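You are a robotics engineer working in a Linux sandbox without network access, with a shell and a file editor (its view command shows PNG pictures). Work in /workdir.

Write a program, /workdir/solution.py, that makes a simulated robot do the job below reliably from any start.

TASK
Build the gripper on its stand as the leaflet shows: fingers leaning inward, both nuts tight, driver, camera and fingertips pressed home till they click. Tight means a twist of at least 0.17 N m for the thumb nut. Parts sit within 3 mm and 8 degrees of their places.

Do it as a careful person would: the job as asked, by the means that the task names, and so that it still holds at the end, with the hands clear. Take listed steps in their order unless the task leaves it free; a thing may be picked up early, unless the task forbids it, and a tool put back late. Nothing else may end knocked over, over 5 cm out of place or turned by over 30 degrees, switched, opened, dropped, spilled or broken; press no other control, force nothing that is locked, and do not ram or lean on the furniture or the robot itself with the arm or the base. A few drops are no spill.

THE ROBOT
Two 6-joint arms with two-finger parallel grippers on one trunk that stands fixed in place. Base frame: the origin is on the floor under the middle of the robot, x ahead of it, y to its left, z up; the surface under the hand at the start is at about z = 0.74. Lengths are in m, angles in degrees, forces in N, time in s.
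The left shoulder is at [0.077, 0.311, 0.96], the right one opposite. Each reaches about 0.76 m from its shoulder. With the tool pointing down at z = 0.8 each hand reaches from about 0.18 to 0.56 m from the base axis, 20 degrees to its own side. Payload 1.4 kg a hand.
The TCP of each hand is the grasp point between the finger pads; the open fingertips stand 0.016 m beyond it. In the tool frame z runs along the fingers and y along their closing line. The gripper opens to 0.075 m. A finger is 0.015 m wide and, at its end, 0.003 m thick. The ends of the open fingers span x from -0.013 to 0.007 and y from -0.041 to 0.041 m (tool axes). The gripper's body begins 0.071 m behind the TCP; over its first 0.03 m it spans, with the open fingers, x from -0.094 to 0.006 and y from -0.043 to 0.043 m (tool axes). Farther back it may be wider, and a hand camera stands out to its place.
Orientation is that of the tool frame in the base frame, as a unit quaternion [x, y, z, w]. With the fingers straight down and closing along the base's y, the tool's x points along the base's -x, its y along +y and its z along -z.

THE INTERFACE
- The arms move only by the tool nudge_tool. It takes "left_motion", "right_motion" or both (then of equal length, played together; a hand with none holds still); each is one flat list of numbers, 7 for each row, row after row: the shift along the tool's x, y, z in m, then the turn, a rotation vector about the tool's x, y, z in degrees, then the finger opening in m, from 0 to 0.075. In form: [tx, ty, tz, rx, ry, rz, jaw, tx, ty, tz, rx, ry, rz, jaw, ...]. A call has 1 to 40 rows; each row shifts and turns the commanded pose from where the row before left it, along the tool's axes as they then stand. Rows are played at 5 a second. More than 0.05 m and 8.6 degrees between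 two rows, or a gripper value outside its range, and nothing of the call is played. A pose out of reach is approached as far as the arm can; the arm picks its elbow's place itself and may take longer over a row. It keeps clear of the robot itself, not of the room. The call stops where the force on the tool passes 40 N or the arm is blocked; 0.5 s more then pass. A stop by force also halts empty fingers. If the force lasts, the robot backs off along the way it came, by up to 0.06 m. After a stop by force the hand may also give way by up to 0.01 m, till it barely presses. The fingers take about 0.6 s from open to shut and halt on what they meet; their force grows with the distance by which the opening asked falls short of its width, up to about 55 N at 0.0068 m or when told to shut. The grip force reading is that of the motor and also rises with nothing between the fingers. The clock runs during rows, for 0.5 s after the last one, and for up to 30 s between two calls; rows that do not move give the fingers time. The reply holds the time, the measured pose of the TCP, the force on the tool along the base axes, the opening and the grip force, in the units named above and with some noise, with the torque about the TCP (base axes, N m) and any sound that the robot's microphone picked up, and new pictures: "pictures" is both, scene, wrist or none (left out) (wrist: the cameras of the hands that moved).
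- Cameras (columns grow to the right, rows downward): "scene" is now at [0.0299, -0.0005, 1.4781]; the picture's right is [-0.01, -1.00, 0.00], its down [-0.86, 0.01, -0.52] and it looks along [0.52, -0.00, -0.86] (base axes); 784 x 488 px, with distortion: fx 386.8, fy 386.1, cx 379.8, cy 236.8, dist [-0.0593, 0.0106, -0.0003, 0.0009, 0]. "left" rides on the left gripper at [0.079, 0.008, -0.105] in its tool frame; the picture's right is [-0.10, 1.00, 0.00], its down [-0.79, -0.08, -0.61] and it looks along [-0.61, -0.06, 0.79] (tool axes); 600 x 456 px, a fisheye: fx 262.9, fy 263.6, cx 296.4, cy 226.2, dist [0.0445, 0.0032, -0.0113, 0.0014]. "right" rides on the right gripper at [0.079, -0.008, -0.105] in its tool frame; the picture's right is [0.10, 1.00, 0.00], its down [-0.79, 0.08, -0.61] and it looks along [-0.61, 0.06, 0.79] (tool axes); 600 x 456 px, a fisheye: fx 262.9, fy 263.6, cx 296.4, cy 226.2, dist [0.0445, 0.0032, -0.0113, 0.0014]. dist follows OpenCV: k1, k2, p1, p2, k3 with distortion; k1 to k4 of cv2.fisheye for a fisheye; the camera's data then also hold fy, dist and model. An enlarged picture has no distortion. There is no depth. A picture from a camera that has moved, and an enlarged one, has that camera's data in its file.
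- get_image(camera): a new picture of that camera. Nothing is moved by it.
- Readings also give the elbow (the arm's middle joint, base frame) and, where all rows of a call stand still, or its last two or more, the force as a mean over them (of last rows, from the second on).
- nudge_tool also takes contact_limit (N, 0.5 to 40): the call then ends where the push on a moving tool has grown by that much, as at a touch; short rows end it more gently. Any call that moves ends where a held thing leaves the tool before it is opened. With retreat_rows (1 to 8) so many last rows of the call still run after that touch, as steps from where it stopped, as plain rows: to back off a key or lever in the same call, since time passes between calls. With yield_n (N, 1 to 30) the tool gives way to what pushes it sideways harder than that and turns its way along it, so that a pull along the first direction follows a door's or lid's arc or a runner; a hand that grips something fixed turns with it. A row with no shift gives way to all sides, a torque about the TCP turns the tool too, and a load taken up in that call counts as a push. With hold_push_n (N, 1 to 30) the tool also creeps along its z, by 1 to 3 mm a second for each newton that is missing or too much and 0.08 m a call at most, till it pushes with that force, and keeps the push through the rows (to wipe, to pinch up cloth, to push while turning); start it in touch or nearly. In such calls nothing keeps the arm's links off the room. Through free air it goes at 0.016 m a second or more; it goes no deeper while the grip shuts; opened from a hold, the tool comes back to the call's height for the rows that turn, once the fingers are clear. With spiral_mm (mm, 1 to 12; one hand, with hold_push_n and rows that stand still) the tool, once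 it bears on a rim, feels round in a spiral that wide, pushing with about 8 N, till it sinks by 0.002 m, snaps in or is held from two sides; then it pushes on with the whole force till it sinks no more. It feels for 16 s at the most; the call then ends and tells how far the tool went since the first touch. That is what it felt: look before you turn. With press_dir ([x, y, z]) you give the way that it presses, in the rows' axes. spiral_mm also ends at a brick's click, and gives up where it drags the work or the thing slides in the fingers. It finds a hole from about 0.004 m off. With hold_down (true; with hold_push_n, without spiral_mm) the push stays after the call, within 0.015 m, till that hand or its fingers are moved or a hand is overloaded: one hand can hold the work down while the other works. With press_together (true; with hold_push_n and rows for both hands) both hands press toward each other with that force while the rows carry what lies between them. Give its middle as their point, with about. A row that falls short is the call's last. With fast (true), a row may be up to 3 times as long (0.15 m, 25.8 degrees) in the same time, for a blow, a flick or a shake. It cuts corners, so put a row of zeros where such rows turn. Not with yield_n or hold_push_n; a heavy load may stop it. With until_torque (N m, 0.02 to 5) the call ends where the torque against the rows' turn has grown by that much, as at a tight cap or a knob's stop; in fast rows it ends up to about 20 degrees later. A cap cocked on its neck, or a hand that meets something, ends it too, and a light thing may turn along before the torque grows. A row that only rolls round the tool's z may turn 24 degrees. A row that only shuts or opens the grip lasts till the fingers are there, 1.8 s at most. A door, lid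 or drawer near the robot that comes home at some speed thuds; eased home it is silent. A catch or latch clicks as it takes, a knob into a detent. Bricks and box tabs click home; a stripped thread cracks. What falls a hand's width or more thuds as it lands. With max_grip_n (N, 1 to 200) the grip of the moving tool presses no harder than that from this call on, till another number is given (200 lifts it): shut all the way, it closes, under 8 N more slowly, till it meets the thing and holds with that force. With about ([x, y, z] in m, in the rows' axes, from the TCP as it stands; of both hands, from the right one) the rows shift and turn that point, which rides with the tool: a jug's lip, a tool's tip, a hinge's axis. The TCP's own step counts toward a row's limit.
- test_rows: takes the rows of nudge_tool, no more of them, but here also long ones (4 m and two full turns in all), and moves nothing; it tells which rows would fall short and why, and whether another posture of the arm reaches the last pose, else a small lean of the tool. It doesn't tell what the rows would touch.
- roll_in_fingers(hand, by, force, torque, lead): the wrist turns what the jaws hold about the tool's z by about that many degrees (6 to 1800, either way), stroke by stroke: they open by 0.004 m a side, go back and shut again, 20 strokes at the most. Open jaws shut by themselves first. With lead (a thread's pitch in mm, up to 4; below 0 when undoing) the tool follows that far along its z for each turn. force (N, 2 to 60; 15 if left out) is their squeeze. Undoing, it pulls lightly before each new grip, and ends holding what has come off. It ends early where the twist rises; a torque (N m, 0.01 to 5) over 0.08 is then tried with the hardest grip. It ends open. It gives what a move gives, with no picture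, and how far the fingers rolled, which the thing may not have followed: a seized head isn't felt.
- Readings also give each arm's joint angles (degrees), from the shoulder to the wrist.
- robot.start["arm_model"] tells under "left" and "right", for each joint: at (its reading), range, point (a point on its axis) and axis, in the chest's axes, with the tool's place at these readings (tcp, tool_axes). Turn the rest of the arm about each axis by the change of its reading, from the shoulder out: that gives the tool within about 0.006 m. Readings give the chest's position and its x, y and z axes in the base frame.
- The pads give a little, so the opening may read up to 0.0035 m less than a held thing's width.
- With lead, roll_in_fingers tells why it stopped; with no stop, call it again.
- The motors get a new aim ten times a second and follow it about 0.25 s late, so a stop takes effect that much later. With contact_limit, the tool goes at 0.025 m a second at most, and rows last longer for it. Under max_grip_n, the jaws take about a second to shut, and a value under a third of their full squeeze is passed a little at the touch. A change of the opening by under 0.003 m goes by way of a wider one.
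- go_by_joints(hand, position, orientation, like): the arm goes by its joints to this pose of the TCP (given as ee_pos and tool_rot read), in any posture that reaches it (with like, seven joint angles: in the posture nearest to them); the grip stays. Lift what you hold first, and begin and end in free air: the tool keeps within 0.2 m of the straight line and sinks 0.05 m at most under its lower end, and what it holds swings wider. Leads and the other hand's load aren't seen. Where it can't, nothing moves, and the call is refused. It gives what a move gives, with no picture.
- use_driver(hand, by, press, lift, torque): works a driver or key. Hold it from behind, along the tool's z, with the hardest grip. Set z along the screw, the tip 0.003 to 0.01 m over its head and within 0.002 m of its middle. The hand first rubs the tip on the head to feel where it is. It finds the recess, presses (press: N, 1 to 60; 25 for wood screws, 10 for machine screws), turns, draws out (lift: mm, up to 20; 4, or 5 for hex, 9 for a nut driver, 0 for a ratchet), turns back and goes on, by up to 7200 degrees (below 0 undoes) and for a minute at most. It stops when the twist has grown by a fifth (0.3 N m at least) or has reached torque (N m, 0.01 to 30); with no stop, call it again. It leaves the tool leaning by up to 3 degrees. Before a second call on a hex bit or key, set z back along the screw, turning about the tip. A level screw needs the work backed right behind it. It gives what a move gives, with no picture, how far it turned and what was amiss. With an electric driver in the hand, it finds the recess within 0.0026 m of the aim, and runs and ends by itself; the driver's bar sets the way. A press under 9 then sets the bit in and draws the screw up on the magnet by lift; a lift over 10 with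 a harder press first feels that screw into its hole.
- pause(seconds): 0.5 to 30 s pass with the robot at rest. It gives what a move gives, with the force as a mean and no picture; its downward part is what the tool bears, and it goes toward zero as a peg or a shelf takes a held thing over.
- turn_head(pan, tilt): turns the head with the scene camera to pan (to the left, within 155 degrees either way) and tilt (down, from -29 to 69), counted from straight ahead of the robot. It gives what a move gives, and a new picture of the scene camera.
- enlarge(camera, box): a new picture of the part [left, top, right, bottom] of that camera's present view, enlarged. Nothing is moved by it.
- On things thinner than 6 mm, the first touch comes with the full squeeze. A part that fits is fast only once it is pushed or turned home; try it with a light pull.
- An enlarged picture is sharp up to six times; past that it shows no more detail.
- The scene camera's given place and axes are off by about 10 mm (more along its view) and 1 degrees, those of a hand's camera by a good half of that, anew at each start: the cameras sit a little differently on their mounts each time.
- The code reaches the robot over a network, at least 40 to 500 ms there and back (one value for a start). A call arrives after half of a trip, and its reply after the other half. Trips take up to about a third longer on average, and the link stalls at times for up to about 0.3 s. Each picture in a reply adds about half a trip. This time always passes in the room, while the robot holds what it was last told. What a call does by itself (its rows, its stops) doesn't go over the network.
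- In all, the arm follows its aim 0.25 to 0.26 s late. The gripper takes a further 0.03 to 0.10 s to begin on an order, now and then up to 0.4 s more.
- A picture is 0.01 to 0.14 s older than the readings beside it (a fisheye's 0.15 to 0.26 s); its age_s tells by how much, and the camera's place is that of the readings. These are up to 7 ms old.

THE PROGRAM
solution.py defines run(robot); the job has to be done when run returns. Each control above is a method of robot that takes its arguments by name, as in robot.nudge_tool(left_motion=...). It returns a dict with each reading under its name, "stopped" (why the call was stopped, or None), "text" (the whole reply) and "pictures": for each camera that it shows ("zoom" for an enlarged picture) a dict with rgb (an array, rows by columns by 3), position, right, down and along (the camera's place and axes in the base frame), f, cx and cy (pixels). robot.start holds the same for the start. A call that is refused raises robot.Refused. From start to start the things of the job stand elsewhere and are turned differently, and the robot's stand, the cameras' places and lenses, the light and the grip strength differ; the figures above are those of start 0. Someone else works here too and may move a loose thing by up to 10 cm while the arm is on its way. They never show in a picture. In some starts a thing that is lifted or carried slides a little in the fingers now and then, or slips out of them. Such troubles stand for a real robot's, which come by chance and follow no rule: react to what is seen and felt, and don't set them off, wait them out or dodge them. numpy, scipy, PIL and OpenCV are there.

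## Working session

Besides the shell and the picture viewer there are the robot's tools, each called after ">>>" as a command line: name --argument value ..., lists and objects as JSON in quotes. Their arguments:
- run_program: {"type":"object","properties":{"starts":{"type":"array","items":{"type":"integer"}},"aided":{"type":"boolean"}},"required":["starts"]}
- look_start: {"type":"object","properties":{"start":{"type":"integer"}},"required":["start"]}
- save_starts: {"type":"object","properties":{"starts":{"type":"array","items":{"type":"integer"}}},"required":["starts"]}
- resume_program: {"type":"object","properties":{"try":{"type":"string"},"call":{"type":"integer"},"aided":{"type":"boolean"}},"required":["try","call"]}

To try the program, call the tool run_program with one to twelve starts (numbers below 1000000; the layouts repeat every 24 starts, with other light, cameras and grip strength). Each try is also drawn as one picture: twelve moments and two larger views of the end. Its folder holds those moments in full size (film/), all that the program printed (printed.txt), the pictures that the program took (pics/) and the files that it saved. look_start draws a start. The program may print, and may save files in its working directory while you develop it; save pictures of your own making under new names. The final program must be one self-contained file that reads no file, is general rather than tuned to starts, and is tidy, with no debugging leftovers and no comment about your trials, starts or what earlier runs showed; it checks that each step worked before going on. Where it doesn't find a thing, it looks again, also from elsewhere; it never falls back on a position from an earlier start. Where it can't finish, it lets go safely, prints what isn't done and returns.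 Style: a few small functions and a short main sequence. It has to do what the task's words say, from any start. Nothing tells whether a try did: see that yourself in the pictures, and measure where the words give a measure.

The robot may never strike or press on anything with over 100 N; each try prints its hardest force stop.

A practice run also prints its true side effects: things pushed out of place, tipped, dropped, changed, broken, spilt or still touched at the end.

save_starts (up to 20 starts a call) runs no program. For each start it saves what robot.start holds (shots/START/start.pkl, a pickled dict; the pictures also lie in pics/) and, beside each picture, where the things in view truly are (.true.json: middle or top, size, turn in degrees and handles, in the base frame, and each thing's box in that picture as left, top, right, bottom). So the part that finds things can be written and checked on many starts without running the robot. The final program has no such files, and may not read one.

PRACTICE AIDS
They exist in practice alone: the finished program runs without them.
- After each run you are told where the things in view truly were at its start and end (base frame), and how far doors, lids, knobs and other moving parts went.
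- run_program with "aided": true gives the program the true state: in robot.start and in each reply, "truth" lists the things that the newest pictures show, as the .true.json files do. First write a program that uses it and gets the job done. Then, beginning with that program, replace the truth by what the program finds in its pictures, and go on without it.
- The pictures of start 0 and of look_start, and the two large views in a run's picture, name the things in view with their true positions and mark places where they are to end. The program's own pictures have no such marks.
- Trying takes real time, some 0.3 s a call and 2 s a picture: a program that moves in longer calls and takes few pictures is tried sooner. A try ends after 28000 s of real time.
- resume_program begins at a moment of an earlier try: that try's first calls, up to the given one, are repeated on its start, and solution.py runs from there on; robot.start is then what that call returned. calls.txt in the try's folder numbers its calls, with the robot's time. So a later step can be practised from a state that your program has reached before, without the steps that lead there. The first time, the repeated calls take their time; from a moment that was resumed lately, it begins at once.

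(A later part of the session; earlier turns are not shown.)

```bash
cd /workdir && cat src/i_work.py
```

```text
# ---------------------------------------------------------------- taking parts and leaving them on the mat

RELAY_COST = 7.0
# How the jaws may meet a part on the mat: how far askew (degrees), how much wider than it (mm), and at what cost.
APPROACHES = np.array([(0, 16, 0), (0, 9, 5)] + [(s * skew, 16 + skew / 2, 0) for skew in (8, 16, 24, 32) for s in SIDES])


class Seat:
    """Where a part belongs. It meets the rim at the height entry, and slides in freely down to the height rest.

    A slider meshes with the pinion only as far from the middle as its twin is."""

    def __init__(self, kind, base, relative, entry=0.0, rest=0.0, twin=None):
        self.kind, self.base, self.relative, self.entry, self.rest, self.twin = kind, base, relative, entry, rest, twin
        self.clicks, self.movable, self.tried = kind in ("driver", "fingertip", "camera"), kind in MOVABLE, False

    @property
    def frame(self):
        travel = (inv(self.base.frame) @ self.twin.frame + self.relative)[0, 3] if self.twin else 0.0
        return self.base.frame @ self.relative @ pose(EX * travel)

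    def tool(self, arm, height):
        return shifted(self.frame, self.frame[:3, 2] * height) @ inv(arm.hold)

    def height(self, frame):
        """How high a part in this pose is above the seat, at its highest corner."""
        corners = BODY[self.kind].corners
        return (apply(inv(self.frame) @ frame, corners) - corners)[:, 2].max()

    def aside(self, frame):
        off = twist(inv(self.frame) @ frame)
        turn = off[3:] * (0.4, 0.4, 0.8 * bool(PERIOD[self.kind]))
        return np.hypot(norm(off[:2]), norm(turn) * BODY[self.kind].radius)

    def holds(self, frame):
        """Whether a part in this pose is as far in as it slides by itself."""
        play = 3.2 if self.twin else 8 if self.movable else 2.5
        slack = 4 if self.kind == "finger" else 2.2
        return self.height(frame) < self.rest + slack * MM and self.aside(frame) < play * MM


def grasps_for(thing):
    """The grasps for a part as it lies."""
    if not thing.toppled:
        return GRASPS[thing.kind]
    grasps = [grasp for grasp in grasps_of(thing.kind, range(-180, 180, 6))
              if grasp.cost < 1.7 and (thing.frame @ grasp.tool)[2, 2] < -0.5]
    slopes = [abs((thing.frame @ grasp.tool)[2, 1]) for grasp in grasps]
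    return [grasp for grasp, slope in zip(grasps, slopes) if slope < min(slopes) + 0.1]


def source_site(bench, thing, planned=()):
    """The ways to take a part. On the mat the jaws may meet it askew, and turn it square as they shut."""
    turnable = PERIOD[thing.kind] > 90 and thing.on_mat and not thing.toppled
    skews, spares, costs = APPROACHES[:None if turnable else 2].T
    site = Site(bench.arms, grasps_for(thing), [thing.frame @ flat(0, 0, 0, skew) for skew in skews],
                bench.besides(thing) + list(planned), spares * MM, 0.045, 0.6)
    jamming = np.outer([grasp.width / 0.08 for grasp in site.grasps], abs(skews))
    swinging = np.outer([300 * norm(grasp.point[:2]) ** 2 for grasp in site.grasps], abs(skews))
    site.cost += costs + swinging + np.where(jamming > 7, np.inf, jamming)
    return site


def free_poses(bench, body, turn):
    """Poses on the mat for a body that is turned so: in front of the stand or beside it, with room all round."""
    taken = ~bench.mat * np.uint8(1)
    for thing in bench.things:
        cv2.fillConvexPoly(taken, cv2.convexHull(cells_of(thing.corners)[:, ::-1]), 1)
    free, back = cv2.distanceTransform(1 - taken, cv2.DIST_L2, 5) * CELL, inv(bench.stand.frame)
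    rests = [flat(0, 0, 0, yaw) @ resting(body, turn) for yaw in range(0, 360, 30)]
    frames = [shifted(rest, spot) for spot in GROUND[::16, ::16][free[::16, ::16] > 0.035]
              if spot[0] > 0.23 and apply(back, spot)[1] < 0.03 and norm(apply(back, spot)) < 0.5 for rest in rests]
    frames = [frame for frame in frames if free[tuple(cells_of(apply(frame, body.probes)).T)].min() > 0.022]
    if not frames:
        raise Trouble("there is no room on the mat")
    return frames


def some(frames, count):
    return np.random.default_rng(0).permutation(frames)[:count]


def goal_site(bench, thing, seat, holder=None):
    """Where a part goes next, in any grasp or in that of its holder: to its seat, or, if it has toppled, upright."""
    arms, grasps = held_grasp(holder) if holder else (bench.arms, grasps_for(thing))
    if not thing.toppled:
        frames = [seat.frame @ turn for turn in symmetries(seat.kind)]
        return Site(arms, grasps, frames, bench.besides(thing), 0.006, seat.entry + 0.03, 3.5 if seat.kind == "fingertip" else 1)
    axes = np.unique([(thing.frame @ grasp.tool)[:3, 1].round(4) for grasp in grasps_for(thing)], axis=0)
    turns = [rot(axis * angle * DEG) @ thing.frame[:3, :3] for axis in axes for angle in (40, 70, 80, 90, 100)]
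    least = min(map(tilt_of, turns))
    frames = some([frame for turn in turns if tilt_of(turn) < least + 31 for frame in free_poses(bench, thing.body, turn)], 1500)
    site = Site(arms, grasps, frames, bench.besides(thing), 0.016, 0.045, 0.6)
    site.cost += [(tilt_of(frame) - least) / 3 for frame in frames]
    return site


def held_grasp(arm):
    """The arm and its grasp, reckoned a little higher, as the part may drop the last of its way."""
    return [arm], [Grasp(inv(arm.hold) @ pose(-EZ * 1.5 * MM), arm.width + MM)]


def choose(bench, seat):
    """The part to take next for a seat, and how: straight to its goal if that is easy enough."""
    options = []
    for thing in bench.loose(seat.kind):
        source, goal = source_site(bench, thing), goal_site(bench, thing, seat)
        direct, first = Move(source, goal), Move(source)
        urge = 100 * (not thing.on_mat)
        options += [(direct.cost - urge, thing, direct),
                    (first.cost + Move(goal).cost + RELAY_COST - urge, thing, first)]
    cost, thing, move = min(options, key=lambda option: option[0], default=(np.inf, None, None))
    if np.isinf(cost):
        raise Trouble(f"no {seat.kind} is in sight and within reach")
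    return thing, move


def examine(bench, thing):
    """Goes to see from close by how a part lies."""
    above = flat(*thing.middle[:2], thing.corners[:, 2].max())
    move = Move(Site(bench.arms, GRASPS["motor"], [above], bench.things, 0.035, 0.02))
    if np.isfinite(move.cost):
        move.arm.wait(0, move.opening)
        bench.travel(move.arm, move.frame @ move.grasp.tool)
        bench.identify(move.arm, thing)


def off_grasp(arm, tool):
    """The shift and turn from the tool to a pose, at the pads and in the tool's axes."""
    return twist(pose(-PAD) @ inv(arm.tool) @ tool @ pose(PAD))


def reach_for(bench, arm, thing, approach):
    """Brings the open jaws round a part, to a pose in the part's frame."""
    above = (thing.corners - apply(thing.frame @ approach, PAD))[:, 2].max() + 0.012
    tool, view = bench.travel(arm, shifted(thing.frame @ approach, EZ * (above + 0.006)))
    seen = bench.refit(arm, view, thing) > 0.55
    seen = seen or bench.locate(arm, view, [thing]) and bench.refit(arm, view, thing) > 0.55
    note_off("pick 0", arm.tool @ inv(approach), thing.frame, arm)  #DEV
    for attempt in range(6):
        if not seen:
            bench.forget(thing)
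            raise Trouble(f"the {thing.kind} is not where it was")
        arm.correct(tool, max(1 - 0.2 * attempt, 0.6))
        tool = thing.frame @ approach
        if arm.solve(tool)[1] < 2 or clearance(arm, tool, arm.jaw, bench.besides(thing)) < 0:
            break
        view = bench.look(arm, arm.lower(tool, RUN_IN if attempt else max(above, RUN_IN)))
        seen = bench.refit(arm, view, thing) > 0.45 or not thing.on_mat
        note_off("pick 1", arm.tool @ inv(approach), thing.frame, arm)  #DEV
        if seen and norm(off_grasp(arm, thing.frame @ approach)[:3] * (1, 0.7, 1)) < (2 + 0.4 * attempt) * MM:
            return
    raise Trouble(f"the hand does not get round the {thing.kind}")


def grip(bench, thing, move, seat):
    """Shuts the jaws on the part for a seat and finds how it sits in them."""
    arm, grasp = move.arm, move.grasp
    note("=====", thing.kind, True, arm.hand, round(tilt_of(-grasp.tool)), grasp.point * 1000, grasp.width * 1000, move.cost, "skew", yaw_of(inv(thing.frame) @ move.frame))  #DEV
    approach = inv(thing.frame) @ move.frame @ grasp.tool
    arm.wait(0, move.opening)
    reach_for(bench, arm, thing, approach)
    arm.play(arm.wait(1, 0.0), "wrist", max_grip_n=200)
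    squared = nudged(arm.tool, off_grasp(arm, thing.frame @ approach) * (1, 0, 1, 0, 1, 0), PAD) @ inv(grasp.tool)
    thing.frame = dragged(thing.frame, squared)
    view = View(arm.reply["pictures"][arm.hand])
    bench.locate(arm, view, [other for other in bench.landmarks(arm) if other is not thing])
    bench.refit(arm, view, thing)
    note("  hold", off_grasp(arm, thing.frame @ grasp.tool) * np.r_[[1000] * 3, [1 / DEG] * 3], (arm.width - grasp.width) * 1000)  #DEV
    if abs(arm.width - grasp.width + MM) > 3 * MM:
        arm.play(arm.wait(1, move.opening))
        raise Trouble(f"the grip missed the {thing.kind}")
    arm.hold = nudged(np.eye(4), off_grasp(arm, thing.frame @ grasp.tool) * (1, 1, 1, 0, 1, 0), PAD) @ inv(grasp.tool)
    arm.held, arm.hold_quality, thing.seat = thing, 1.0, seat
    bench.things.remove(thing)


def pick(bench, thing, move, seat):
    grip(bench, thing, move, seat)
    move.arm.play(move.arm.shift(EZ * 0.045, 0.012))
    dev_drop(move.arm)  #DEV


def release(bench, arm, frame):
    """Lets go of the held part, which should be in this pose, and looks closely at it."""
    thing, arm.held = arm.held, None
    spare = next(spare for spare in (0.02, 0.014, 0.01, 0.007, 0.005)
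                 if spare < 0.006 or clearance(arm, arm.tool, arm.width + spare, bench.things) > 2 * MM)
    thing.frame = frame
    bench.things.append(thing)
    rise = thing.corners[:, 2].max() - arm.tool[2, 3] + 0.032
    arm.play(arm.wait(2, arm.width + spare) + arm.shift(EZ * rise, 0.006) + arm.wait(2))
    return check_seat(bench, arm, thing)


def check_seat(bench, arm, thing):
    """Finds the pose of a part just below the hand; false if it is not there."""
    for lift in (MM, 5 * MM):
        view = bench.close_look(arm, thing.corners, max(0.012, 0.06 - thing.body.radius) + 2 * lift,
                                [other for other in bench.landmarks(arm) if other is not thing])
        quality = bench.find_seat(arm, view, thing, lift)
        note_all(bench, arm, view)  #DEV
        if quality > SURE:
            break
    return quality > 0.5


def lay(bench, arm, frame):
    """Leaves the held part on the mat in this pose."""
    def tool(height):
        return shifted(frame, EZ * height) @ inv(arm.hold)

    thing, toppled = arm.held, arm.held.toppled
    note("! down", thing.kind, (frame[:2, 3] * 1000).round(), round(tilt_of(frame)))  #DEV
    arm.correct(bench.travel(arm, tool(0.014))[0])
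    bench.inspect(arm, Seat(thing.kind, bench.stand, inv(bench.stand.frame) @ frame))
    for _ in range(3):
        bench.look(arm, arm.lower(tool(-MM)))
        if apply(arm.load, thing.body.corners)[:, 2].min() < TABLE_Z + MM:
            break
        arm.correct(tool(-MM), 0.8)
    if not release(bench, arm, dragged(frame, arm.load)) or toppled:
        bench.identify(arm, thing)


def set_down(bench, arm):
    """Leaves the held part on a free spot of the mat, from which it is easy to bring to its goal."""
    thing = arm.held
    frames = some(free_poses(bench, thing.body, thing.frame[:3, :3] if thing.toppled else np.eye(3)), 1000)
    lay(bench, arm, best_stop(Site(*held_grasp(arm), frames, bench.things, 0.016, 0.045, 0.6),
                              Site(bench.arms, grasps_for(thing), frames, bench.things, 0.016, 0.045, 0.6),
                              goal_site(bench, thing, thing.seat)))


# ---------------------------------------------------------------- putting parts in their seats

def hover(bench, arm, seat):
    """Brings the held part just above the rim of its seat."""
    for attempt in range(6):
        aim = seat.tool(arm, seat.entry + 3 * MM)
        arm.play(arm.lower(aim) + arm.wait(1))
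        bench.inspect(arm, seat)
        arm.correct(aim, 0.85 if attempt == 0 else 0.55)
        note_off("put 1", arm.load, seat.frame, arm)  #DEV
        if seat.aside(arm.load) < (0.9 + 0.1 * attempt) * MM:
            return
    if seat.aside(arm.load) > 5 * MM:
        raise Trouble(f"the {seat.kind} does not come over its seat")


def sink(bench, arm, seat):
    """Lowers the held part into its seat step by step, shaking it where it catches; false if it stays caught."""
    aim, enough = seat.entry - 3.5 * MM, seat.entry - 3 * MM if seat.clicks else seat.rest + 1.5 * MM
    for _ in range(12):
        arm.play(arm.glide(seat.tool(arm, aim)) + arm.wait(1))
        wanted = max(aim + 2.5 * MM, enough)
        if seat.height(arm.load) > wanted or aim > seat.entry - 4 * MM or aim < enough:
            bench.inspect(arm, seat)
        note_off("put 2", arm.load, seat.frame, arm)  #DEV
        for size in (2 * MM, 3 * MM):
            if seat.height(arm.load) > wanted:
                aim = seat.height(arm.load) - 3.5 * MM
                wanted = max(aim + 2.2 * MM, enough)
                arm.play(arm.glide(seat.tool(arm, aim)) + arm.wiggle(size) + arm.wait(1))
                bench.inspect(arm, seat)
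                note_off("put 3", arm.load, seat.frame, arm)  #DEV
        height = seat.height(arm.load)
        if height > wanted or height < enough:
            break
        aim = max(height - (10 * MM if height < seat.entry - 2 * MM else 5 * MM), seat.rest - 1.5 * MM)
    return seat.height(arm.load) < enough


def press(bench, arm, seat):
    """Presses the held part home, harder and harder until it clicks, then eases off without pulling.

    The hand is kept over the seat, as the part wedges if it drifts. What the load bends in the arm is not remembered."""
    unloaded = arm.error, arm.doubt
    for force in (2, 5, 8, 11, 14, 17, 20, 23, 26):
        height = seat.height(arm.load)
        aim = seat.tool(arm, max(height - 3 * MM, min(height, seat.rest) - MM) * seat.movable)
        arm.play(arm.glide(aim, force) + (arm.wiggle(MM) if force > 18 else []) + arm.wait(1))
        note_off("put 5", arm.load, seat.frame, arm)  #DEV
        if bench.clicked:
            break
        bench.inspect(arm, seat)
        note_off("put 4", arm.load, seat.frame, arm)  #DEV
        arm.centre(seat.tool(arm, seat.height(arm.load)), (0.7, 0.7, 0))
    arm.error, arm.doubt = unloaded
    arm.play(arm.glide(seat.tool(arm, seat.rest * (not bench.clicked)), 1 + force / 5))


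def leave(bench, arm, seat):
    """Lets go of the part in its seat, pressing it home first if it is one that clicks."""
    if seat.clicks:
        press(bench, arm, seat)
    thing, level = arm.held, shifted(seat.frame, EZ * seat.rest * (not bench.clicked))
    found = release(bench, arm, shifted(level, (arm.load - level)[:3, 3] * (0.7, 0.7, 0) * seat.movable))
    note_off("SEAT", thing.frame, seat.frame, arm)  #DEV
    if not found and not bench.clicked:
        bench.forget(thing)
        raise Trouble(f"the {thing.kind} is not to be seen in its seat")


def put(bench, arm, seat):
    """Puts the held part in its seat."""
    seat.tried = True
    aim, _ = bench.travel(arm, seat.tool(arm, seat.entry + 0.012))
    bench.inspect(arm, seat)
    note_off("put 0", arm.load, seat.frame, arm)  #DEV
    arm.correct(aim)
    for _ in range(4):
        tool = seat.tool(arm, 1.5 * MM)
        if arm.solve(tool)[1] < 1 or clearance(arm, tool, arm.width + 0.005, bench.things) < 0:
            raise Trouble(f"the {seat.kind} cannot reach its seat as it is held")
        hover(bench, arm, seat)
        if sink(bench, arm, seat):
            return leave(bench, arm, seat)
        arm.play(arm.glide(seat.tool(arm, seat.entry + 3 * MM)))
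    raise Trouble(f"the {seat.kind} does not go into its seat")


def move_in_place(bench, thing):
    """The best way to take hold of a part on the stand."""
    move = Move(Site(bench.arms, GRASPS[thing.kind], [thing.frame], bench.besides(thing), 0.012, 0.045))
    if np.isinf(move.cost):
        raise Trouble(f"no hand gets at the {thing.kind}")
    return move


def look_in_seat(bench, seat):
    """Looks whether a missing part is in its seat already."""
    thing = Thing(seat.kind, shifted(seat.frame, EZ * seat.rest))
    move = move_in_place(bench, thing)
    move.arm.wait(0, min(move.opening + 0.02, OPEN))
    bench.things.append(thing)
    bench.travel(move.arm, shifted(thing.frame @ move.grasp.tool, EZ * 0.04))
    if not check_seat(bench, move.arm, thing):
        bench.forget(thing)


def shift_finger(bench, finger, by):
    """Takes hold of a finger and moves it outward with its slider."""
    move, outward = move_in_place(bench, finger), unit(finger.frame[:3, 0] * (1, 1, 0))
    arm, fixed = move.arm, [thing for thing in bench.landmarks(move.arm) if thing.kind not in MOVABLE]

    def place():
        bench.close_look(arm, finger.frame[:3, 3], 0.07, fixed)
        return apply(arm.tool @ inv(move.grasp.tool), EZ * 0.007) @ outward

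    note("=====", "shift", True, arm.hand, round(tilt_of(-move.grasp.tool)), move.grasp.point * 1000, move.cost, by * 1000)  #DEV
    arm.wait(0, move.opening)
    reach_for(bench, arm, finger, move.grasp.tool)
    arm.play(arm.wait(2, 0.0), max_grip_n=200)
    aim = place() + by
    for _ in range(12):
        arm.play(arm.shift(outward * (np.clip(by, -3 * MM, 3 * MM) + np.sign(by) * 0.8 * MM), 0.7 * MM) + arm.wait(2))
        by = aim - place()
        note("left to go", by * 1000, np.array(arm.reply[arm.hand + "_ft_force"]))  #DEV
        if abs(by) < 0.6 * MM or abs(by) > 12 * MM:
            break
    arm.play(arm.wait(2, move.opening) + arm.shift(EZ * 0.07, 0.008))


# ---------------------------------------------------------------- turning the nuts

LEAD, NUT_OPENING, TIGHT = 1.0 * MM, 0.036, 0.42


def nut_arc(bench, nut, seat):
    """The arm and the longest clockwise run of grasps round a nut that are in reach and clear of the other parts."""
    best = (0.0, None, None)
    for arm in bench.arms:
        for pitch in (10, 18, 25, 32, 39):
            grasps = np.array([grasp_at((0, 0, 12), yaw, pitch, 0, 0).tool for yaw in range(720, 0, -8)])
            joints, room = arm.solve(seat.frame @ grasps)
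            room = np.minimum(room, arm.solve(shifted(seat.frame, EZ * 0.02) @ grasps)[1] + 1)
            free = np.tile([spare > 6 and clearance(arm, tool, NUT_OPENING, bench.besides(nut)) > 4 * MM
                            for tool, spare in zip(seat.frame @ grasps[:45], room)], 2)
            first = 0
            for last in range(90):
                if not free[last] or not free[last - 1] or abs(joints[last] - joints[last - 1]).max() > 30 * DEG:
                    first = last + (not free[last])
                if last > first:
                    worth = (last - first) * (1 - pitch / 60) * min(room[first:last + 1].mean() / 12, 1)
                    best = max(best, (worth, arm, grasps[first:last + 1]), key=lambda item: item[0])
    if best[0] < 1:
        raise Trouble("no hand can turn the nut")
    return best[1:]


def stroke(arm, tools, torque=None):
    """Turns a nut through these poses of the tool, and goes back with open jaws.

    Without a torque the grip is light, and slips once the nut is down. With one, true tells that the nut withstood it."""
    def rows(poses, count=1):
        joints = arm.solve(poses)[0] + arm.lag
        return arm.through([way for a, b in zip(joints, joints[1:]) for way in np.linspace(a, b, count + 1)[1:]])

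    if torque:
        arm.play(arm.wait(1, 0.0), max_grip_n=200)
        if abs(arm.width - 23 * MM) > 2 * MM:
            raise Trouble("the grip missed the nut")
        tight = arm.play(rows(tools, 3) + arm.wait(1), until_torque=torque)
        note("TIGHT", tight, off_grasp(arm, tools[-1])[:3] * 1000, np.array(arm.reply[arm.hand + "_wrist_torque"]), yaw_of(arm.tool @ inv(tools[0])))  #DEV
        arm.play(arm.wait(1, NUT_OPENING))
        if tight:
            return True
    else:
        arm.play(arm.wait(1, 0.0) + rows(tools) + arm.wait(1) + arm.wait(1, NUT_OPENING), max_grip_n=12)
    arm.centre(tools[-1], 0.25)
    arm.play(rows(tools[::-1]))
    arm.centre(tools[0], 0.25)
    return False


def screw_down(bench, nut, seat):
    """Runs a nut down, then turns it with the hardest grip until it withstands the twist, or slips even in that."""
    arm, grasps = nut_arc(bench, nut, seat)
    drop, forced = LEAD * (len(grasps) - 1) / 45, 0.0
    arm.wait(0, NUT_OPENING)
    arm.centre(bench.travel(arm, shifted(nut.frame @ grasps[0], EZ * RUN_IN))[0], 1.0)
    arm.play(arm.lower(nut.frame @ grasps[0]))
    for _ in range(12 + int(seat.rest / drop / 2)):
        if not check_seat(bench, arm, nut):
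            raise Trouble("the nut is not to be seen on its stud")
        height = (nut.frame - seat.frame)[2, 3]
        nut.frame = shifted(seat.frame, EZ * max(height, 0))
        note("NUT", height * 1000, off_grasp(arm, nut.frame @ grasps[0])[:3] * 1000, arm.hand, tilt_of(-grasps[0]), len(grasps), true_yaw(nut))  #DEV
        light = int(np.clip((height - 0.25 * MM) / drop, 0, 6))
        for _ in range(light):
            nut.frame = shifted(nut.frame, -EZ * drop)
            stroke(arm, nut.frame @ grasps)
        forced += drop * (not light)
        if height - light * drop < 2.5 * MM and stroke(arm, nut.frame @ grasps, TIGHT) or forced > 2.5 * LEAD:
            return arm.play(arm.shift(EZ * 0.03, 0.006))
    raise Trouble("the nut does not come tight")
```

```bash
cd /workdir && cat src/y_dev.py src/z_main.py
```

```text
import pickle, time, sys, traceback
np.set_printoptions(precision=2,suppress=True,linewidth=250)
DEV={'out':None,'t':0,'fix':[],'n':0,'calls':0,'pics':0,'t0':time.time(),'truth':None}
def note(*a):
    print(f"[{DEV['calls']} {DEV['t']:.0f}s]",' '.join(' '.join((f'{v:.2f}' if isinstance(v,float) else str(np.array(v)) if isinstance(v,list) and v and isinstance(v[0],float) else str(v)).split()) for v in a),file=DEV['out'] or sys.stdout,flush=True)
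def note_fix(arm,view,layout,fit,root,camera):
    x=root@fit.x[:6];DEV['n']+=1
    note('fix',DEV['n'],arm.hand,view.model or 'zoom',fit.quality,x[:3]*1000,x[3:]/DEG)
    DEV['fix'].append(dict(hand=arm.hand,q=arm.joints,reading=arm.reading,cmd=arm.command,mount=arm.mount,cam=nudged(camera,x),quality=fit.quality,zoom=view.model!='fisheye',held=arm.held and arm.held.kind,F=arm.reply[arm.hand+'_ft_force'],spread=root@fit.spread[:6,:6]@root.T))
    note_fit(view,layout(fit.x)[0],DEV['n'])
def note_fit(view,scene,name):
    if DEV['out'] is None: return
    tr=Trace(view,scene);im=(255*(view.rgb/255.)**.75).astype(np.uint8)
    if len(tr.owner):
        tr.search(scene,2.5);off,_=tr.match(scene,.8)
        for p,e in zip(tr.origin,off): cv2.circle(im,(int(round(p[0])),int(round(p[1]))),0 if view.model else 1,(0,255,0) if abs(e)<.8 else (255,0,0),-1)
    cv2.imwrite(f'f{name}.jpg',im[::-1,::-1,::-1],[1,92])
class Spy:
    def __init__(s,robot):
        s.robot,s.start,s.Refused=robot,robot.start,robot.Refused;DEV['out']=open('out.txt','w');DEV['raw']=open('raw.txt','w')
    def __getattr__(s,name):
        def call(**kw):
            r=getattr(s.robot,name)(**kw);DEV['calls']+=1;DEV['t']=r.get('time',DEV['t']);DEV['pics']+=len(r.get('pictures') or ());DEV['truth']=r.get('truth') or DEV['truth'];watch(r)
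            extra=[l for l in r['text'].split('\n') if l and not l.startswith(('left_','right_','chest','head','time','right joints','left joints','stops so far'))] if name not in('enlarge','get_image') else []
            extra=[l for l in extra if 'picture' not in l and 'camera' not in l]
            if extra: note('   >>',name,[l[:150] for l in extra])
            print(DEV['calls'],name,{k:(v if 'motion' not in k else len(v)//7) for k,v in kw.items()},r['text'].replace('\n',' | '),file=DEV['raw'],flush=True)
            return r
        return call
def dev_end():
    pickle.dump(DEV['fix'],open('fix.pkl','wb'));note('END pics',DEV['pics'],'real',time.time()-DEV['t0'],'cpu',time.process_time())
def note_off(name,frame,goal,arm):
    a=arm.joints[0];R=rot(EZ*-a)
    note(name,R@(frame-goal)[:3,3]*1000,R@rotvec(frame@inv(goal))/DEG,'lag',((solve_joints(arm.hand,arm.command)[0]-solve_joints(arm.hand,arm.reading)[0])/DEG).round(1),'b',int(arm.bend(arm.joints)/DEG),'F',np.array(arm.reply[arm.hand+'_ft_force']),'q',DEV['fix'][-1]['quality'])
def note_all(bench,arm,view):
    own=arm.own_scene()
    if arm.held: own[-1]=own[-1][:2]+(True,)
    note_fit(view,scene_of(bench.landmarks(arm),arm.camera)+own,DEV['n'])
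class _P(pickle.Pickler):
    def persistent_id(s,o):
        if isinstance(o,Spy): return 'robot'
        if isinstance(o,Body): return next(k for k in BODY if BODY[k] is o)
        if isinstance(o,type) and o.__name__ in globals() and globals()[o.__name__] is o and o.__module__==Spy.__module__: return '#'+o.__name__
def dev_save(name,*state):
    _P(open(f'ck_{name}_{DEV["calls"]}.pkl','wb')).dump((DEV['calls'],DEV['n'],state))
def dev_load(f,robot):
    u=pickle.Unpickler(open(f,'rb'))
    class U(pickle.Unpickler):
        def persistent_load(s,k): return robot if k=='robot' else globals()[k[1:]] if k[0]=='#' else BODY[k]
    DEV['calls'],DEV['n'],state=U(open(f,'rb')).load();return state
def watch(r):
    seen=DEV.setdefault('seen',[]);tcps=[np.array(r[h+'_ee_pos']) for h in HANDS if h+'_ee_pos' in r] or DEV.get('tcps',[]);DEV['tcps']=tcps
    for t in r.get('truth') or []:
        n,c=t['name'].split()[-1],np.array(t['centre'])
        if n not in KIT or t['foot_top_z'][0]>.745 or any(norm(c-p)<.06 for p in tcps): continue
        old=[norm(c-p) for k,p in seen if k==n]
        if not old or min(old)>.004:
            if len(old)>=KIT[n] and (min(old)<.105 or t.get('tilt')): note('! moved',n,round(min(old)*1000),'to',(c[:2]*1000).round(),'tilt',t.get('tilt'))
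            seen.append((n,c))
def true_yaw(th):
    T=[t for t in DEV['truth'] or [] if th.kind==t['name'].split()[-1] and norm(t['centre']-th.middle)<.02]
    return T and T[0]['yaw']
def true_pose(th):
    T=[t for t in DEV['truth'] or [] if th.kind==t['name'].split()[-1] and norm(t['centre']-th.middle)<.04]
    return T and (T[0]['centre'],T[0]['tilt'])
def note_riders(bench,view,camera,q):
    DEV['n']+=1;note_fit(view,scene_of([t for t in bench.things if t.kind!='leaflet'],camera),DEV['n']);B=inv(bench.stand.frame)
    f=lambda L:' '.join(f'{k[0]}{k[-1]}{x:+.1f}' for k,x in sorted(L))
    T=[(t['name'].split()[-1],apply(B,t['centre'])*1000) for t in DEV['truth'] or [] if t['centre'][2]>.81];c=[p[0] for k,p in T if k in('channel','cover','pinion')]
    note('riders',DEV['n'],q,f([(t.kind,apply(B,t.middle)[0]*1000) for t in bench.things if t.kind in MOVABLE and not t.on_mat]),'true',f([(k,p[0]-np.mean(c)) for k,p in T if k in MOVABLE and c]))
def dev_upgrade(bench,built):
    for t in bench.things:
        for k,v in dict(seat=None,doubtful=False,stays_in_reach=True).items(): t.__dict__.setdefault(k,v)
    for i,t in enumerate(built): t.seat=seat_of(STEPS[i],bench.stand,built[:i])
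    for a in bench.arms: a.target,a.mishaps=None,[]
    bench.__dict__.setdefault('untouched',False)
DROP=0.6
def dev_drop(arm):
    rng=DEV.setdefault('rng',np.random.default_rng(int(1e4*sum(arm.robot.start['left_ee_pos']+arm.robot.start['left_ft_force'])+1e6)))
    kinds=DEV.setdefault('drop',list(rng.choice(['driver','motor','pinion','slider','nut','finger','finger','fingertip','fingertip','camera'],2,replace=False)) if rng.random()<DROP else [])
    if arm.held.kind in kinds:
        kinds.remove(arm.held.kind);note('! DROP',arm.held.kind)
        T=max((nudged(arm.goal,(0,0,0,0,a*DEG,0),PAD) for a in (-38,38)),key=lambda T:min(arm.solve(T)[1],8)+100*T[2,0]*(T[2,0]<-.7))
        arm.play(arm.through(np.linspace(arm.solve(arm.goal)[0],arm.solve(T)[0],7)[1:])+arm.wait(2)+arm.wait(3,OPEN)+arm.wait(3,0))


# ---------------------------------------------------------------- the job

# How far from the middle the sliders' posts and the fingers' middles go (mm). The fingers lean inward in their play.
SPREAD, FINGER_SPREAD = 36.7, 30.9
# Each part, the step whose part bears it (else the stand), its place on that (mm and degrees), and the heights (mm)
# at which it meets the rim and at which it has to be pressed or turned to go on.
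STEPS = [("driver", None, (-37, 0, 25.6, 0), 9.3, 4.2), ("motor", None, (0, 0, 25.6, 0), 12.4, 0),
         ("channel", None, (0, 0, 70.1, 0), 35.8, 0), ("pinion", 1, (0, 0, 49.6, -9), 14.4, 0),
         ("slider", None, (SPREAD, 0, 75.2, 0), 10.5, 0), ("slider", None, (-SPREAD, 0, 75.2, 180), 10.5, 0),
         ("cover", None, (0, 0, 85.7, 0), 20.2, 0),
         ("nut", None, (66, 0, 93.6, 0), 12.3, 6.4), ("nut", None, (-66, 0, 93.6, 0), 12.3, 6.4),
         ("finger", 4, (0, 0, 21, 0), 14, 0), ("finger", 5, (0, 0, 21, 0), 14, 0),
         ("fingertip", 9, (-12, 0, 54.2, 0), 13.3, 4.2), ("fingertip", 10, (-12, 0, 54.2, 0), 13.3, 4.2),
         ("camera", None, (0, -46, 44, 0), 8.9, 4.2)]


def seat_of(step, stand, built):
    kind, on, (x, y, z, yaw), entry, rest = step
    twin = built[-1] if kind == "slider" == built[-1].kind else None
    return Seat(kind, built[on] if on else stand, flat(x * MM, y * MM, z * MM, yaw), entry * MM, rest * MM, twin)


def back_off(bench):
    """Brings the hands clear, leaving a held part in its seat if it is there, else on the mat."""
    for arm in bench.arms:
        seat = arm.held and arm.held.seat
        if seat and (seat.holds(arm.load) or seat.clicks and bench.clicked):
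            leave(bench, arm, seat)
        if not arm.held and arm.jaw == 0:
            arm.play(arm.wait(1, arm.width + 0.012))
        if arm.tool[2, 3] < TABLE_Z + 0.2:
            arm.play(arm.shift(EZ * 0.045, 0.005))
        if arm.held:
            set_down(bench, arm)
        bench.park(arm)


def persist(action, bench, *arguments):
    """Does an action until it succeeds, beginning anew after each trouble, if it can in another way."""
    for arm in bench.arms:
        arm.target, arm.mishaps = None, []
    for attempt in range(8):
        try:
            if attempt:
                back_off(bench)
            return action(bench, *arguments)
        except (Trouble, bench.robot.Refused) as trouble:
            reason = str(trouble)
            print("trouble:", reason)
            note("TROUBLE", trouble)  #DEV
            for arm in bench.arms:
                if arm.target is not None:
                    arm.mishaps.append(arm.target)
    raise Trouble(reason)


def look_over(bench, seat):
    """Makes sure of where and how the loose parts lie."""
    bench.survey()
    if seat.tried and seat.kind in bench.missing():
        bench.gauge()
        look_in_seat(bench, seat)
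    if bench.missing():
        bench.look_round()
    for thing in [thing for thing in bench.things if thing.doubtful]:
        examine(bench, thing)


def make_room(bench, built):
    """Moves the loose parts that would be out of reach by the time of their turn."""
    planned = []
    for step in STEPS[len(built):]:
        seat = seat_of(step, bench.stand, built + planned)
        for thing in bench.loose(seat.kind):
            if planned and thing.on_mat and not thing.stays_in_reach:
                now = Move(source_site(bench, thing))
                if Move(source_site(bench, thing, planned)).cost > now.cost + RELAY_COST:
                    pick(bench, thing, now, seat)
                    set_down(bench, now.arm)
        planned.append(Thing(seat.kind, seat.frame))
    for thing in bench.things:
        thing.stays_in_reach = True


def fetch(bench, seat):
    """Takes a part to its seat or sets it upright; where one grasp will not do, to a better place on the mat."""
    thing, move = choose(bench, seat)
    pick(bench, thing, move, seat)
    onward = Move(goal_site(bench, thing, seat, move.arm))
    if onward.cost >= Move(goal_site(bench, thing, seat)).cost + RELAY_COST + 1:
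        set_down(bench, move.arm)
    elif thing.toppled:
        lay(bench, move.arm, onward.frame)
    else:
        move.arm.hold = move.arm.hold @ inv(onward.frame) @ seat.frame
        put(bench, move.arm, seat)


def fit(bench, seat, built):
    """Works on until a part is seen in its seat and, if it is to click, has clicked; gives the part."""
    look_over(bench, seat)
    make_room(bench, built)
    for _ in range(8):
        if bench.built("slider"):
            bench.gauge()
        thing = min(bench.loose(seat.kind), key=lambda thing: norm((thing.frame - seat.frame)[:3, 3]), default=None)
        if not thing or not (seat.holds(thing.frame) or seat.clicks and bench.clicked):
            fetch(bench, seat)
        elif seat.clicks and not bench.clicked:
            move = move_in_place(bench, thing)
            grip(bench, thing, move, seat)
            move.arm.play(move.arm.glide(seat.tool(move.arm, 5 * MM)))
            leave(bench, move.arm, seat)
        else:
            if not seat.movable and seat.kind != "motor":
                thing.frame = shifted(seat.frame, EZ * seat.rest * (not seat.clicks))
            thing.loose, thing.seat = False, seat
            return thing
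    raise Trouble(f"the {seat.kind} does not stay in its seat")


def centre_fingers(bench):
    """Moves the fingers along the channel until both stand in their places."""
    def short(finger):
        return FINGER_SPREAD * MM - abs(apply(inv(bench.stand.frame), finger.middle)[0])

    for attempt in range(6):
        bench.gauge()
        finger = max(bench.built("finger"), key=lambda thing: abs(short(thing)))
        if abs(short(finger)) < (0.7 + 0.1 * attempt) * MM:
            return
        shift_finger(bench, finger, short(finger))
    raise Trouble("the fingers do not stay in their places")


def build(bench, built):
    for step in STEPS[len(built):]:
        dev_save(len(built), bench, built)  #DEV
        seat = seat_of(step, bench.stand, built)
        bench.sounds.clear()
        thing = persist(fit, bench, seat, built)
        for _ in range(2 * (seat.kind == "nut")):
            persist(screw_down, bench, thing, seat)
        built.append(thing)


def run(robot):
    robot = Spy(robot)  #DEV
    bench, built = Bench(robot), []
    try:
        persist(Bench.get_bearings, bench)
        note("missing", bench.missing())  #DEV
        build(bench, built)
        dev_save(len(built), bench, built)  #DEV
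        persist(centre_fingers, bench)
        print("The gripper is built.")
    except Trouble as trouble:
        print(f"Given up, as {trouble}. Not done:", *(f"{step[0]}," for step in STEPS[len(built):]), "centring.")
        note("NOT DONE", trouble)  #DEV
    try:
        persist(back_off, bench)
    except Trouble as trouble:
        print(f"The hands are not clear, as {trouble}.")
    dev_end()  #DEV
```

```bash
cd /workdir && cat src/h_bench.py
```

```text
# ---------------------------------------------------------------- what the robot knows of the bench

KIT = {"channel": 1, "cover": 1, "slider": 2, "camera": 1, "fingertip": 2, "nut": 2, "pinion": 1,
       "finger": 2, "motor": 1, "driver": 1}
# Postures of the left arm from which its camera overlooks the mat; in the first it is out of the way.
LOOKOUTS = [(78, 0, 8, 75, 0, 0), (45, 0, 8, 60, 0, 0), (5, 0, 8, 60, 0, 0), (-35, 0, 8, 60, 0, 0),
            (-25, 32, -35, 60, 0, 0), (0, 32, -35, 60, 0, 0), (30, 32, -35, 60, 0, 0)]
SURE = 0.6
GUESSES = np.random.default_rng(0).normal(size=(14, 6)) * np.linspace(1, 3, 14)[:, None]
MOVABLE = ("slider", "finger", "fingertip")

# How far off a part may be: on the mat, in a firm grip, after sliding in the grip, in its seat, and moved there.
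ON_MAT = np.r_[3 * MM, 3 * MM, 0.01 * MM, 4 * DEG]
FIRM_HOLD = np.r_[0.3 * MM, 0.2 * MM, 0.3 * MM, 0.2 * DEG, 0.3 * DEG, 0.2 * DEG]
SLID_HOLD = np.r_[3 * MM, 0.6 * MM, 3 * MM, 0.8 * DEG, 10 * DEG, 0.8 * DEG]
PLAY_IN_SEAT = np.r_[0.6 * MM, 0.3 * MM, 0.05 * MM, 0.5 * DEG, 0.5 * DEG, 0.5 * DEG]
MOVED_IN_SEAT = np.r_[3 * MM, 0.6 * MM, 0.1 * MM, 1.5 * DEG, 1.5 * DEG, 1.5 * DEG]


class Bench:
    def __init__(self, robot):
        self.robot, self.sounds = robot, []
        self.arms = [Arm(robot, hand, self.sounds) for hand in HANDS]
        self.lenses = {name: View(picture) for name, picture in robot.start["pictures"].items()}
        self.things, self.stand, self.head_error, self.leaflet_quality = [], None, np.eye(4), 0.5
        self.mat, self.untouched = np.zeros(GROUND.shape[:2], bool), True

    def missing(self):
        known = [thing.kind for thing in self.things] + [arm.held.kind for arm in self.arms if arm.held]
        return [kind for kind in KIT if known.count(kind) < KIT[kind]]

    def besides(self, thing):
        return [other for other in self.things if other is not thing]

    def loose(self, kind):
        return [thing for thing in self.things if thing.loose and thing.kind == kind]

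    def forget(self, thing):
        if thing.loose:
            self.things.remove(thing)

    @property
    def clicked(self):
        """Whether the last catch that was heard took hold."""
        return self.sounds[-1:] == ["snap"]

    def zoom(self, name, camera, points, margin):
        """An enlarged picture of these points, with a margin (m) round them."""
        lens, points = self.lenses[name], apply(inv(camera), np.atleast_2d(points))
        pixels, size = lens.project(points), np.array([lens.width, lens.height])
        shape = size / lens.width if name == "scene" else np.ones(2)
        wide = (np.ptp(pixels, axis=0) + 2 * margin * lens.focal / norm(points.mean(0))) / shape
        span = shape * np.clip(wide.max(), lens.width / (6 if name == "scene" else 3.3), (size / shape).min() - 2)
        corner = np.clip((pixels.min(0) + pixels.max(0) - span) / 2, 0, size - span)
        reply = self.robot.enlarge(camera=name, box=[int(value) for value in (*corner, *(corner + span))])
        return View(reply["pictures"]["zoom"])

    def find_stand(self, view):
        """Finds the stand, and by it the true height and tilt of the head's camera."""
        for spot in TopView(view, view.told).spots("stand", [])[:5]:
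            rough = recognise(view, view.told, "stand", spot, [])
            frame = rough.frame
            if rough.quality > 0.4:
                near = self.zoom("scene", view.told, apply(frame, BODY["stand"].corners), 0.015)
                fit = Fit([near], lambda x: [[(BODY["stand"], inv(view.told) @ nudged(frame, x), True)]],
                          [0.02] * 3 + [2 * DEG] * 3, 18, 12)
                note("stand", rough.quality, fit.quality)  #DEV
                if fit.quality > SURE:
                    camera = level(view.told, nudged(frame, fit.x))
                    frame = camera @ inv(view.told) @ nudged(frame, fit.x)
                    self.stand = Thing("stand", flat(*frame[:2, 3], TABLE_Z, yaw_of(frame)))
                    self.things, self.head_error = [self.stand], inv(view.told) @ camera
                    return

    def find_leaflet(self, view, camera):
        """Finds the leaflet, which stands behind the stand and must not be touched."""
        yaws = [yaw_of(self.stand.frame) + turn for turn in range(-9, 10, 3)]
        for x in np.arange(-0.24, 0.25, 0.06):
            fit = recognise(view, camera, "leaflet", apply(self.stand.frame, (x, 0.27, 0.1)), [], yaws=yaws)
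            if fit.quality > self.leaflet_quality:
                self.things = [thing for thing in self.things if thing.kind != "leaflet"] + [Thing("leaflet", fit.frame)]
                self.leaflet_quality = fit.quality
        note("leaflet", self.leaflet_quality, [t.middle * 1000 for t in self.things if t.kind == "leaflet"])  #DEV

    def search(self, name, view, camera, hiding=()):
        """Looks for the missing parts in one picture, and forgets parts whose places it shows bare."""
        top = TopView(view, camera)
        self.mat |= top.mat
        for thing in [thing for thing in self.things if thing.loose and thing.on_mat]:
            place = (sample(view.cover(scene_of([thing], camera)), top.pixels) > 0) & top.inside
            if place.sum() > 30 and (np.linalg.norm(top.colour[place], axis=1) < 0.16).mean() > 0.75:
                note("gone", thing.kind)  #DEV
                self.things.remove(thing)
        for kind in self.missing():
            for spot in top.spots(kind, scene_of(self.things, camera) + list(hiding))[:KIT[kind] + 2]:
                if kind in self.missing() and all(norm((t.middle - spot)[:2]) > 0.012 for t in self.things):
                    near = self.zoom(name, camera, spot, 1.2 * BODY[kind].radius + 0.02)
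                    fit = (recognise if self.untouched else recognise_fallen)(
                        near, camera, kind, spot, scene_of(self.things, camera) + list(hiding))
                    note("search", name, kind, spot * 1000, fit.quality, tilt_of(fit.frame))  #DEV
                    if fit.quality > SURE:
                        self.things.append(Thing(kind, fit.frame, not self.untouched))

    def survey(self, pan=0):
        """Looks over the bench with the head; gives its camera's true pose."""
        view = View(self.robot.turn_head(pan=pan, tilt=60)["pictures"]["scene"])
        if self.stand is None:
            self.find_stand(view)
        else:
            fit = Fit([view], lambda x: [scene_of(self.things, view.told @ nudged(self.head_error, x))],
                      [0.01] * 3 + [0.7 * DEG] * 3, 5, 12)
            self.head_error = nudged(self.head_error, fit.x * (fit.quality > 0.5))
        camera = view.told @ self.head_error
        if self.stand is not None:
            if self.leaflet_quality < 0.8:
                self.find_leaflet(view, camera)
            self.search("scene", view, camera)
        return camera

    def built(self, *kinds):
        return [thing for thing in self.things if not thing.loose and thing.kind in kinds]

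    def stack(self, thing, frame):
        """The poses of a part in this pose and of the parts that are built onto it."""
        frames = {thing: frame}
        for other in self.built(*KIT):
            if other.seat.base is thing:
                frames.update(self.stack(other, frame @ other.seat.relative))
        return frames

    def find_slider(self, view, camera, slider):
        """Corrects the poses of a slider and of the parts on it, which move along the channel together."""
        def frames(x):
            return self.stack(slider, nudged(self.stand.frame @ slider.seat.relative, x, EZ * 0.028))

        def layout(x):
            return [[(thing.body, inv(camera) @ frame, True) for thing, frame in frames(x).items()] + hiding]

        hiding = scene_of([thing for thing in self.things if thing not in frames(np.zeros(6))], camera, False)
        best = max((Fit([view], layout, MOVED_IN_SEAT, 4, start=(shift * MM, 0, 0, 0, lean * DEG, 0))
                    for shift in np.arange(-9, 10, 1.5) for lean in (0, -3)), key=lambda fit: fit.support)
        note("  gauge", best.quality, best.support, best.x[:3] * 1000, best.x[3:6] / DEG)  #DEV
        if best.support > 22:
            for thing, frame in frames(best.x).items():
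                thing.frame = frame

    def gauge(self):
        """Measures with the head where the sliders have got to."""
        for arm in self.arms:
            self.park(arm)
        camera, fixed = self.survey(), self.built("stand", *set(KIT).difference(MOVABLE))
        hiding = scene_of([thing for thing in self.things if thing not in fixed], camera, False)
        view = self.zoom("scene", camera, apply(self.stand.frame, EZ * 0.09), 0.08)
        fit = Fit([view], lambda x: [scene_of(fixed, nudged(camera, x)) + hiding], [0.005] * 3 + [0.3 * DEG] * 3, 6, 15)
        for slider in self.built("slider") if fit.quality > 0.45 else ():
            self.find_slider(view, nudged(camera, fit.x), slider)
        note_riders(self, view, nudged(camera, fit.x), fit.quality)  #DEV

    def find_mount(self, arm, view):
        """Finds how the hand's camera sits, from the outlines of the fingers."""
        def layout(x):
            return [hand_scene(inv(nudged(MOUNT[arm.hand], x)), arm.width, True)]

        scene = layout(np.zeros(6))[0]
        shifts = np.mgrid[-11:12, -11:12, -20:21:2].reshape(3, -1).T * MM
        scores = Trace(view, scene).scores(scene, shifts)
        fit = best_of(Fit([view], layout, [0.004, 0.004, 0.007] + [0.2 * DEG] * 3, 4, start=(*shifts[k], 0, 0, 0))
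                      for k in np.argsort(-scores)[:3])
        note("mount", arm.hand, fit.x[:3] * 1000, fit.x[3:] / DEG, fit.quality)  #DEV
        if fit.quality > arm.mount_quality:
            arm.mount, arm.mount_quality = nudged(MOUNT[arm.hand], fit.x), fit.quality

    def landmarks(self, arm):
        things = [thing for thing in self.things if thing.kind != "leaflet"]
        things.sort(key=lambda thing: thing.loose * norm(thing.middle - arm.tool[:3, 3] + 0.05 * EZ))
        return things[:sum(not thing.loose for thing in things) + 8]

    def locate(self, arm, view, things=None):
        """Finds where the hand truly is from a picture of its camera; false if the picture does not tell."""
        camera, root, own, things = arm.camera, arm.camera_doubt(), arm.own_scene(), things or self.landmarks(arm)
        blur = view.focal[0] * (norm(root[3:5]) + norm(root[:2]) / 0.25) / 1.5

        def layout(x):
            return [scene_of(things, nudged(camera, root @ x)) + own]

        best = Fit([view], layout, np.ones(6), np.clip(blur, 5, 12), np.clip(2.5 * blur, 8, 50))
        for start in GUESSES:
            if best.quality < SURE:
                best = best_of([best, Fit([view], layout, np.full(6, 2.0), 12, 40, start)])
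        note_fix(arm, view, layout, best, root, camera)  #DEV
        if best.quality > 0.47:
            arm.learn(nudged(camera, root @ best.x), root @ best.spread @ root.T)
        return best.quality > 0.47

    def look(self, arm, rows):
        """Plays the rows, takes a picture with the hand's camera and finds the hand's place by it."""
        arm.play(rows + arm.wait(1), "wrist")
        view = View(arm.reply["pictures"][arm.hand])
        if arm.mount_quality < 0.8 and not arm.held:
            self.find_mount(arm, view)
        self.locate(arm, view)
        return view

    def hiding(self, arm, things):
        """All but these things, as they stand in the way of the hand's camera."""
        return scene_of([thing for thing in self.things if thing not in things], arm.camera, False) + arm.own_scene()

    def refit(self, arm, view, thing):
        """Corrects the place of a thing on the mat from the hand's picture; gives how well it fits."""
        back, hiding = inv(arm.camera), self.hiding(arm, [thing])
        fit = best_of(fit_part(view, thing.body, lambda x: back @ slid(thing.frame, x), hiding, ON_MAT, sweep)
                      for sweep in (0, 8))
        note("refit", thing.kind, fit.x[:3] * 1000, yaw_of(inv(thing.frame) @ arm.camera @ fit.frame), fit.x[-1] * 100, fit.quality, fit.support)  #DEV
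        if fit.quality > 0.5:
            thing.frame = arm.camera @ fit.frame
        return fit.quality

    def find_hold(self, arm, view):
        """Finds how the held part sits between the fingers; the search is wider if it seems to have slid."""
        back, hiding = inv(arm.mount), self.hiding(arm, [])[:-1]

        def fitted(doubt, sweep=0, tilt=0):
            return fit_part(view, arm.held.body, lambda x: nudged(back, x, PAD) @ arm.hold, hiding, doubt, sweep,
                            (0, 0, 0, 0, tilt * DEG, 0))

        best = fitted(FIRM_HOLD)
        note("  held firm", best.quality, best.x[:3] * 1000, best.x[3:6] / DEG, best.x[-1] * 100, best.support)  #DEV
        if best.quality < min(0.85, arm.hold_quality - 0.04):
            best = best_of([best, fitted(FIRM_HOLD, 3)])
            for tilt in (0, 2.5, -2.5, 6, -6, 11, -11, 19, -19):
                if best.quality < 0.8:
                    best = better(best, fitted(SLID_HOLD, 9, tilt))
            note("  held wide", best.quality, best.x[:3] * 1000, best.x[3:6] / DEG, best.x[-1] * 100, best.support)  #DEV
        arm.hold_quality = best.quality if best.quality > 0.5 else 1.0
        if best.quality > 0.45:
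            arm.hold = arm.mount @ best.frame

    def close_look(self, arm, points, margin, things):
        """An enlarged picture from the hand, whose place is corrected by these things in it."""
        camera, root, view = arm.camera, arm.camera_doubt(), self.zoom(arm.hand, arm.camera, points, margin)
        hiding, scale = self.hiding(arm, things), view.focal[0] * MM / 0.16

        def layout(x):
            return [scene_of(things, nudged(camera, root @ x)) + hiding]

        fit = best_of(Fit([view], layout, np.ones(6), reach * scale, sweep * scale) for reach, sweep in ((1.5, 0), (1, 4)))
        for start in GUESSES[:10]:
            if fit.quality < 0.5:
                fit = better(fit, Fit([view], layout, np.full(6, 2.0), 2 * scale, 7 * scale, start))
        note_fix(arm, view, layout, fit, root, camera)  #DEV
        if fit.quality > 0.45:
            arm.learn(nudged(camera, root @ fit.x), root @ fit.spread @ root.T)
        return view

    def find_seat(self, arm, view, thing, lift=0.0):
        """Corrects the pose of a part on the stand, whose height is unsure by lift; gives how well it fits."""
        back, hiding = inv(arm.camera), self.hiding(arm, [thing])

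        def fitted(doubt, sweep=0, tilt=0):
            return fit_part(view, thing.body, lambda x: back @ nudged(thing.frame, x), hiding,
                            doubt + np.eye(6)[2] * lift, sweep, (0, 0, 0, 0, tilt * DEG, 0))

        best = best_of([fitted(PLAY_IN_SEAT), fitted(PLAY_IN_SEAT, 5)])
        for tilt in (0, -2.5, 2.5, -5, 5, -8, 8):
            if best.quality < 0.75:
                best = better(best, fitted(MOVED_IN_SEAT, 8 + 2 * lift / MM, tilt))
        note("  seat", thing.kind, best.quality, best.x[:3] * 1000, best.x[3:6] / DEG, best.x[-1] * 100, best.support)  #DEV
        if best.quality > 0.5 and (thing.loose or best.support > 20):
            thing.frame = arm.camera @ best.frame
        return best.quality

    def identify(self, arm, thing):
        """Finds from close by how a part lies on the mat, or forgets it."""
        view = self.close_look(arm, thing.middle, thing.body.radius + 0.035,
                               [other for other in self.landmarks(arm) if other is not thing])
        fit = recognise_fallen(view, arm.camera, thing.kind, thing.middle, self.hiding(arm, [thing]))
        thing.frame, thing.doubtful, thing.stays_in_reach = fit.frame, False, False
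        note("! identify", thing.kind, fit.quality, thing.middle * 1000, thing.frame[2, :3], true_pose(thing))  #DEV
        note_all(self, arm, view)  #DEV
        if fit.quality < 0.55:
            self.forget(thing)

    def inspect(self, arm, seat):
        """A close look at the held part, at its seat and at the part that the seat moves with."""
        body, bearer = arm.held.body, seat.twin or (None if seat.base is self.stand else seat.base)
        points = np.vstack([apply(frame, body.corners) for frame in (seat.frame, arm.tool @ arm.hold)])
        view = self.close_look(arm, points, max(0.012, 0.06 - body.radius),
                               [thing for thing in self.landmarks(arm) if thing is not bearer])
        self.find_hold(arm, view)
        if bearer and seat.height(arm.load) > seat.entry - 2 * MM:
            self.find_seat(arm, view, bearer)
        note_all(self, arm, view)  #DEV

    def get_bearings(self):
        """Finds the stand, the parts and the hands' true places."""
        for arm in self.arms:
            self.find_mount(arm, self.lenses[arm.hand])
            self.park(arm)
        for pan in (0, 30, -30, 0):
            if self.stand is None:
                self.survey(pan)
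        if self.stand is None:
            raise Trouble("the stand is not in sight")
        offsets = []
        for arm in self.arms:
            parked = arm.reply
            arm.take(self.robot.start)
            if self.locate(arm, self.lenses[arm.hand]):
                offsets.append((arm.tool - arm.reading)[:3, 3] * (1, 1, 0))
            arm.take(parked)
        for arm in self.arms:
            arm.base = np.mean(offsets or [arm.base], 0)
        if self.missing():
            self.look_round()
        self.untouched = False

    def look_round(self, kinds=KIT):
        """Looks for missing parts of these kinds: with the head, then with each hand from several places."""
        def lacking():
            return set(kinds) & set(self.missing())

        for arm in self.arms:
            self.park(arm)
        for pan in (0, 35, -35):
            if lacking():
                self.survey(pan)
        for arm in sorted(self.arms, key=lambda arm: norm(ARM_BASE[arm.hand] - self.stand.middle)):
            for posture in LOOKOUTS:
                if lacking():
                    self.park(arm, posture)
                    self.search(arm.hand, self.look(arm, arm.wait(1)), arm.camera, arm.own_scene())
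            self.park(arm)

    def way_rows(self, arm, joints):
        arm.anchor()
        return arm.through(find_way(arm, joints, self.things)[1:])

    def park(self, arm, posture=LOOKOUTS[0]):
        joints = np.radians(posture) * np.r_[np.sign(ARM_BASE[arm.hand][1]), [1] * 5]
        if abs(arm.joints - joints).max() > 4 * DEG and gap_at(arm, joints, self.things) > 0.02:
            arm.play(self.way_rows(arm, joints))

    def travel(self, arm, tool):
        """Brings the hand to the first roomy pose above this one, with the other arm out of its way, and looks."""
        for other in self.arms:
            if other is not arm:
                self.park(other)
            other.target = tool if other is arm else None
        joints = arm.solve(tool)[0]
        if arm.blur(joints) > 6 * MM:
            self.look(arm, self.way_rows(arm, raised(arm, joints, max(tool[2, 3] + 0.05, TABLE_Z + 0.17), -0.02)))
        tools = np.array([shifted(tool, EZ * up) for up in np.arange(0, 0.07, 0.01)])
        gaps = [min(gap_at(arm, joints, self.things), 0.012) if room > 2 else -1 for joints, room in zip(*arm.solve(tools))]
        tool = tools[np.argmax(gaps - 0.02 * tools[:, 2, 3])]
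        arm.lag = np.zeros(6)
        rows = self.way_rows(arm, arm.solve(shifted(tool, EZ * RUN_IN))[0])
        return tool, self.look(arm, rows + arm.lower(tool))
```

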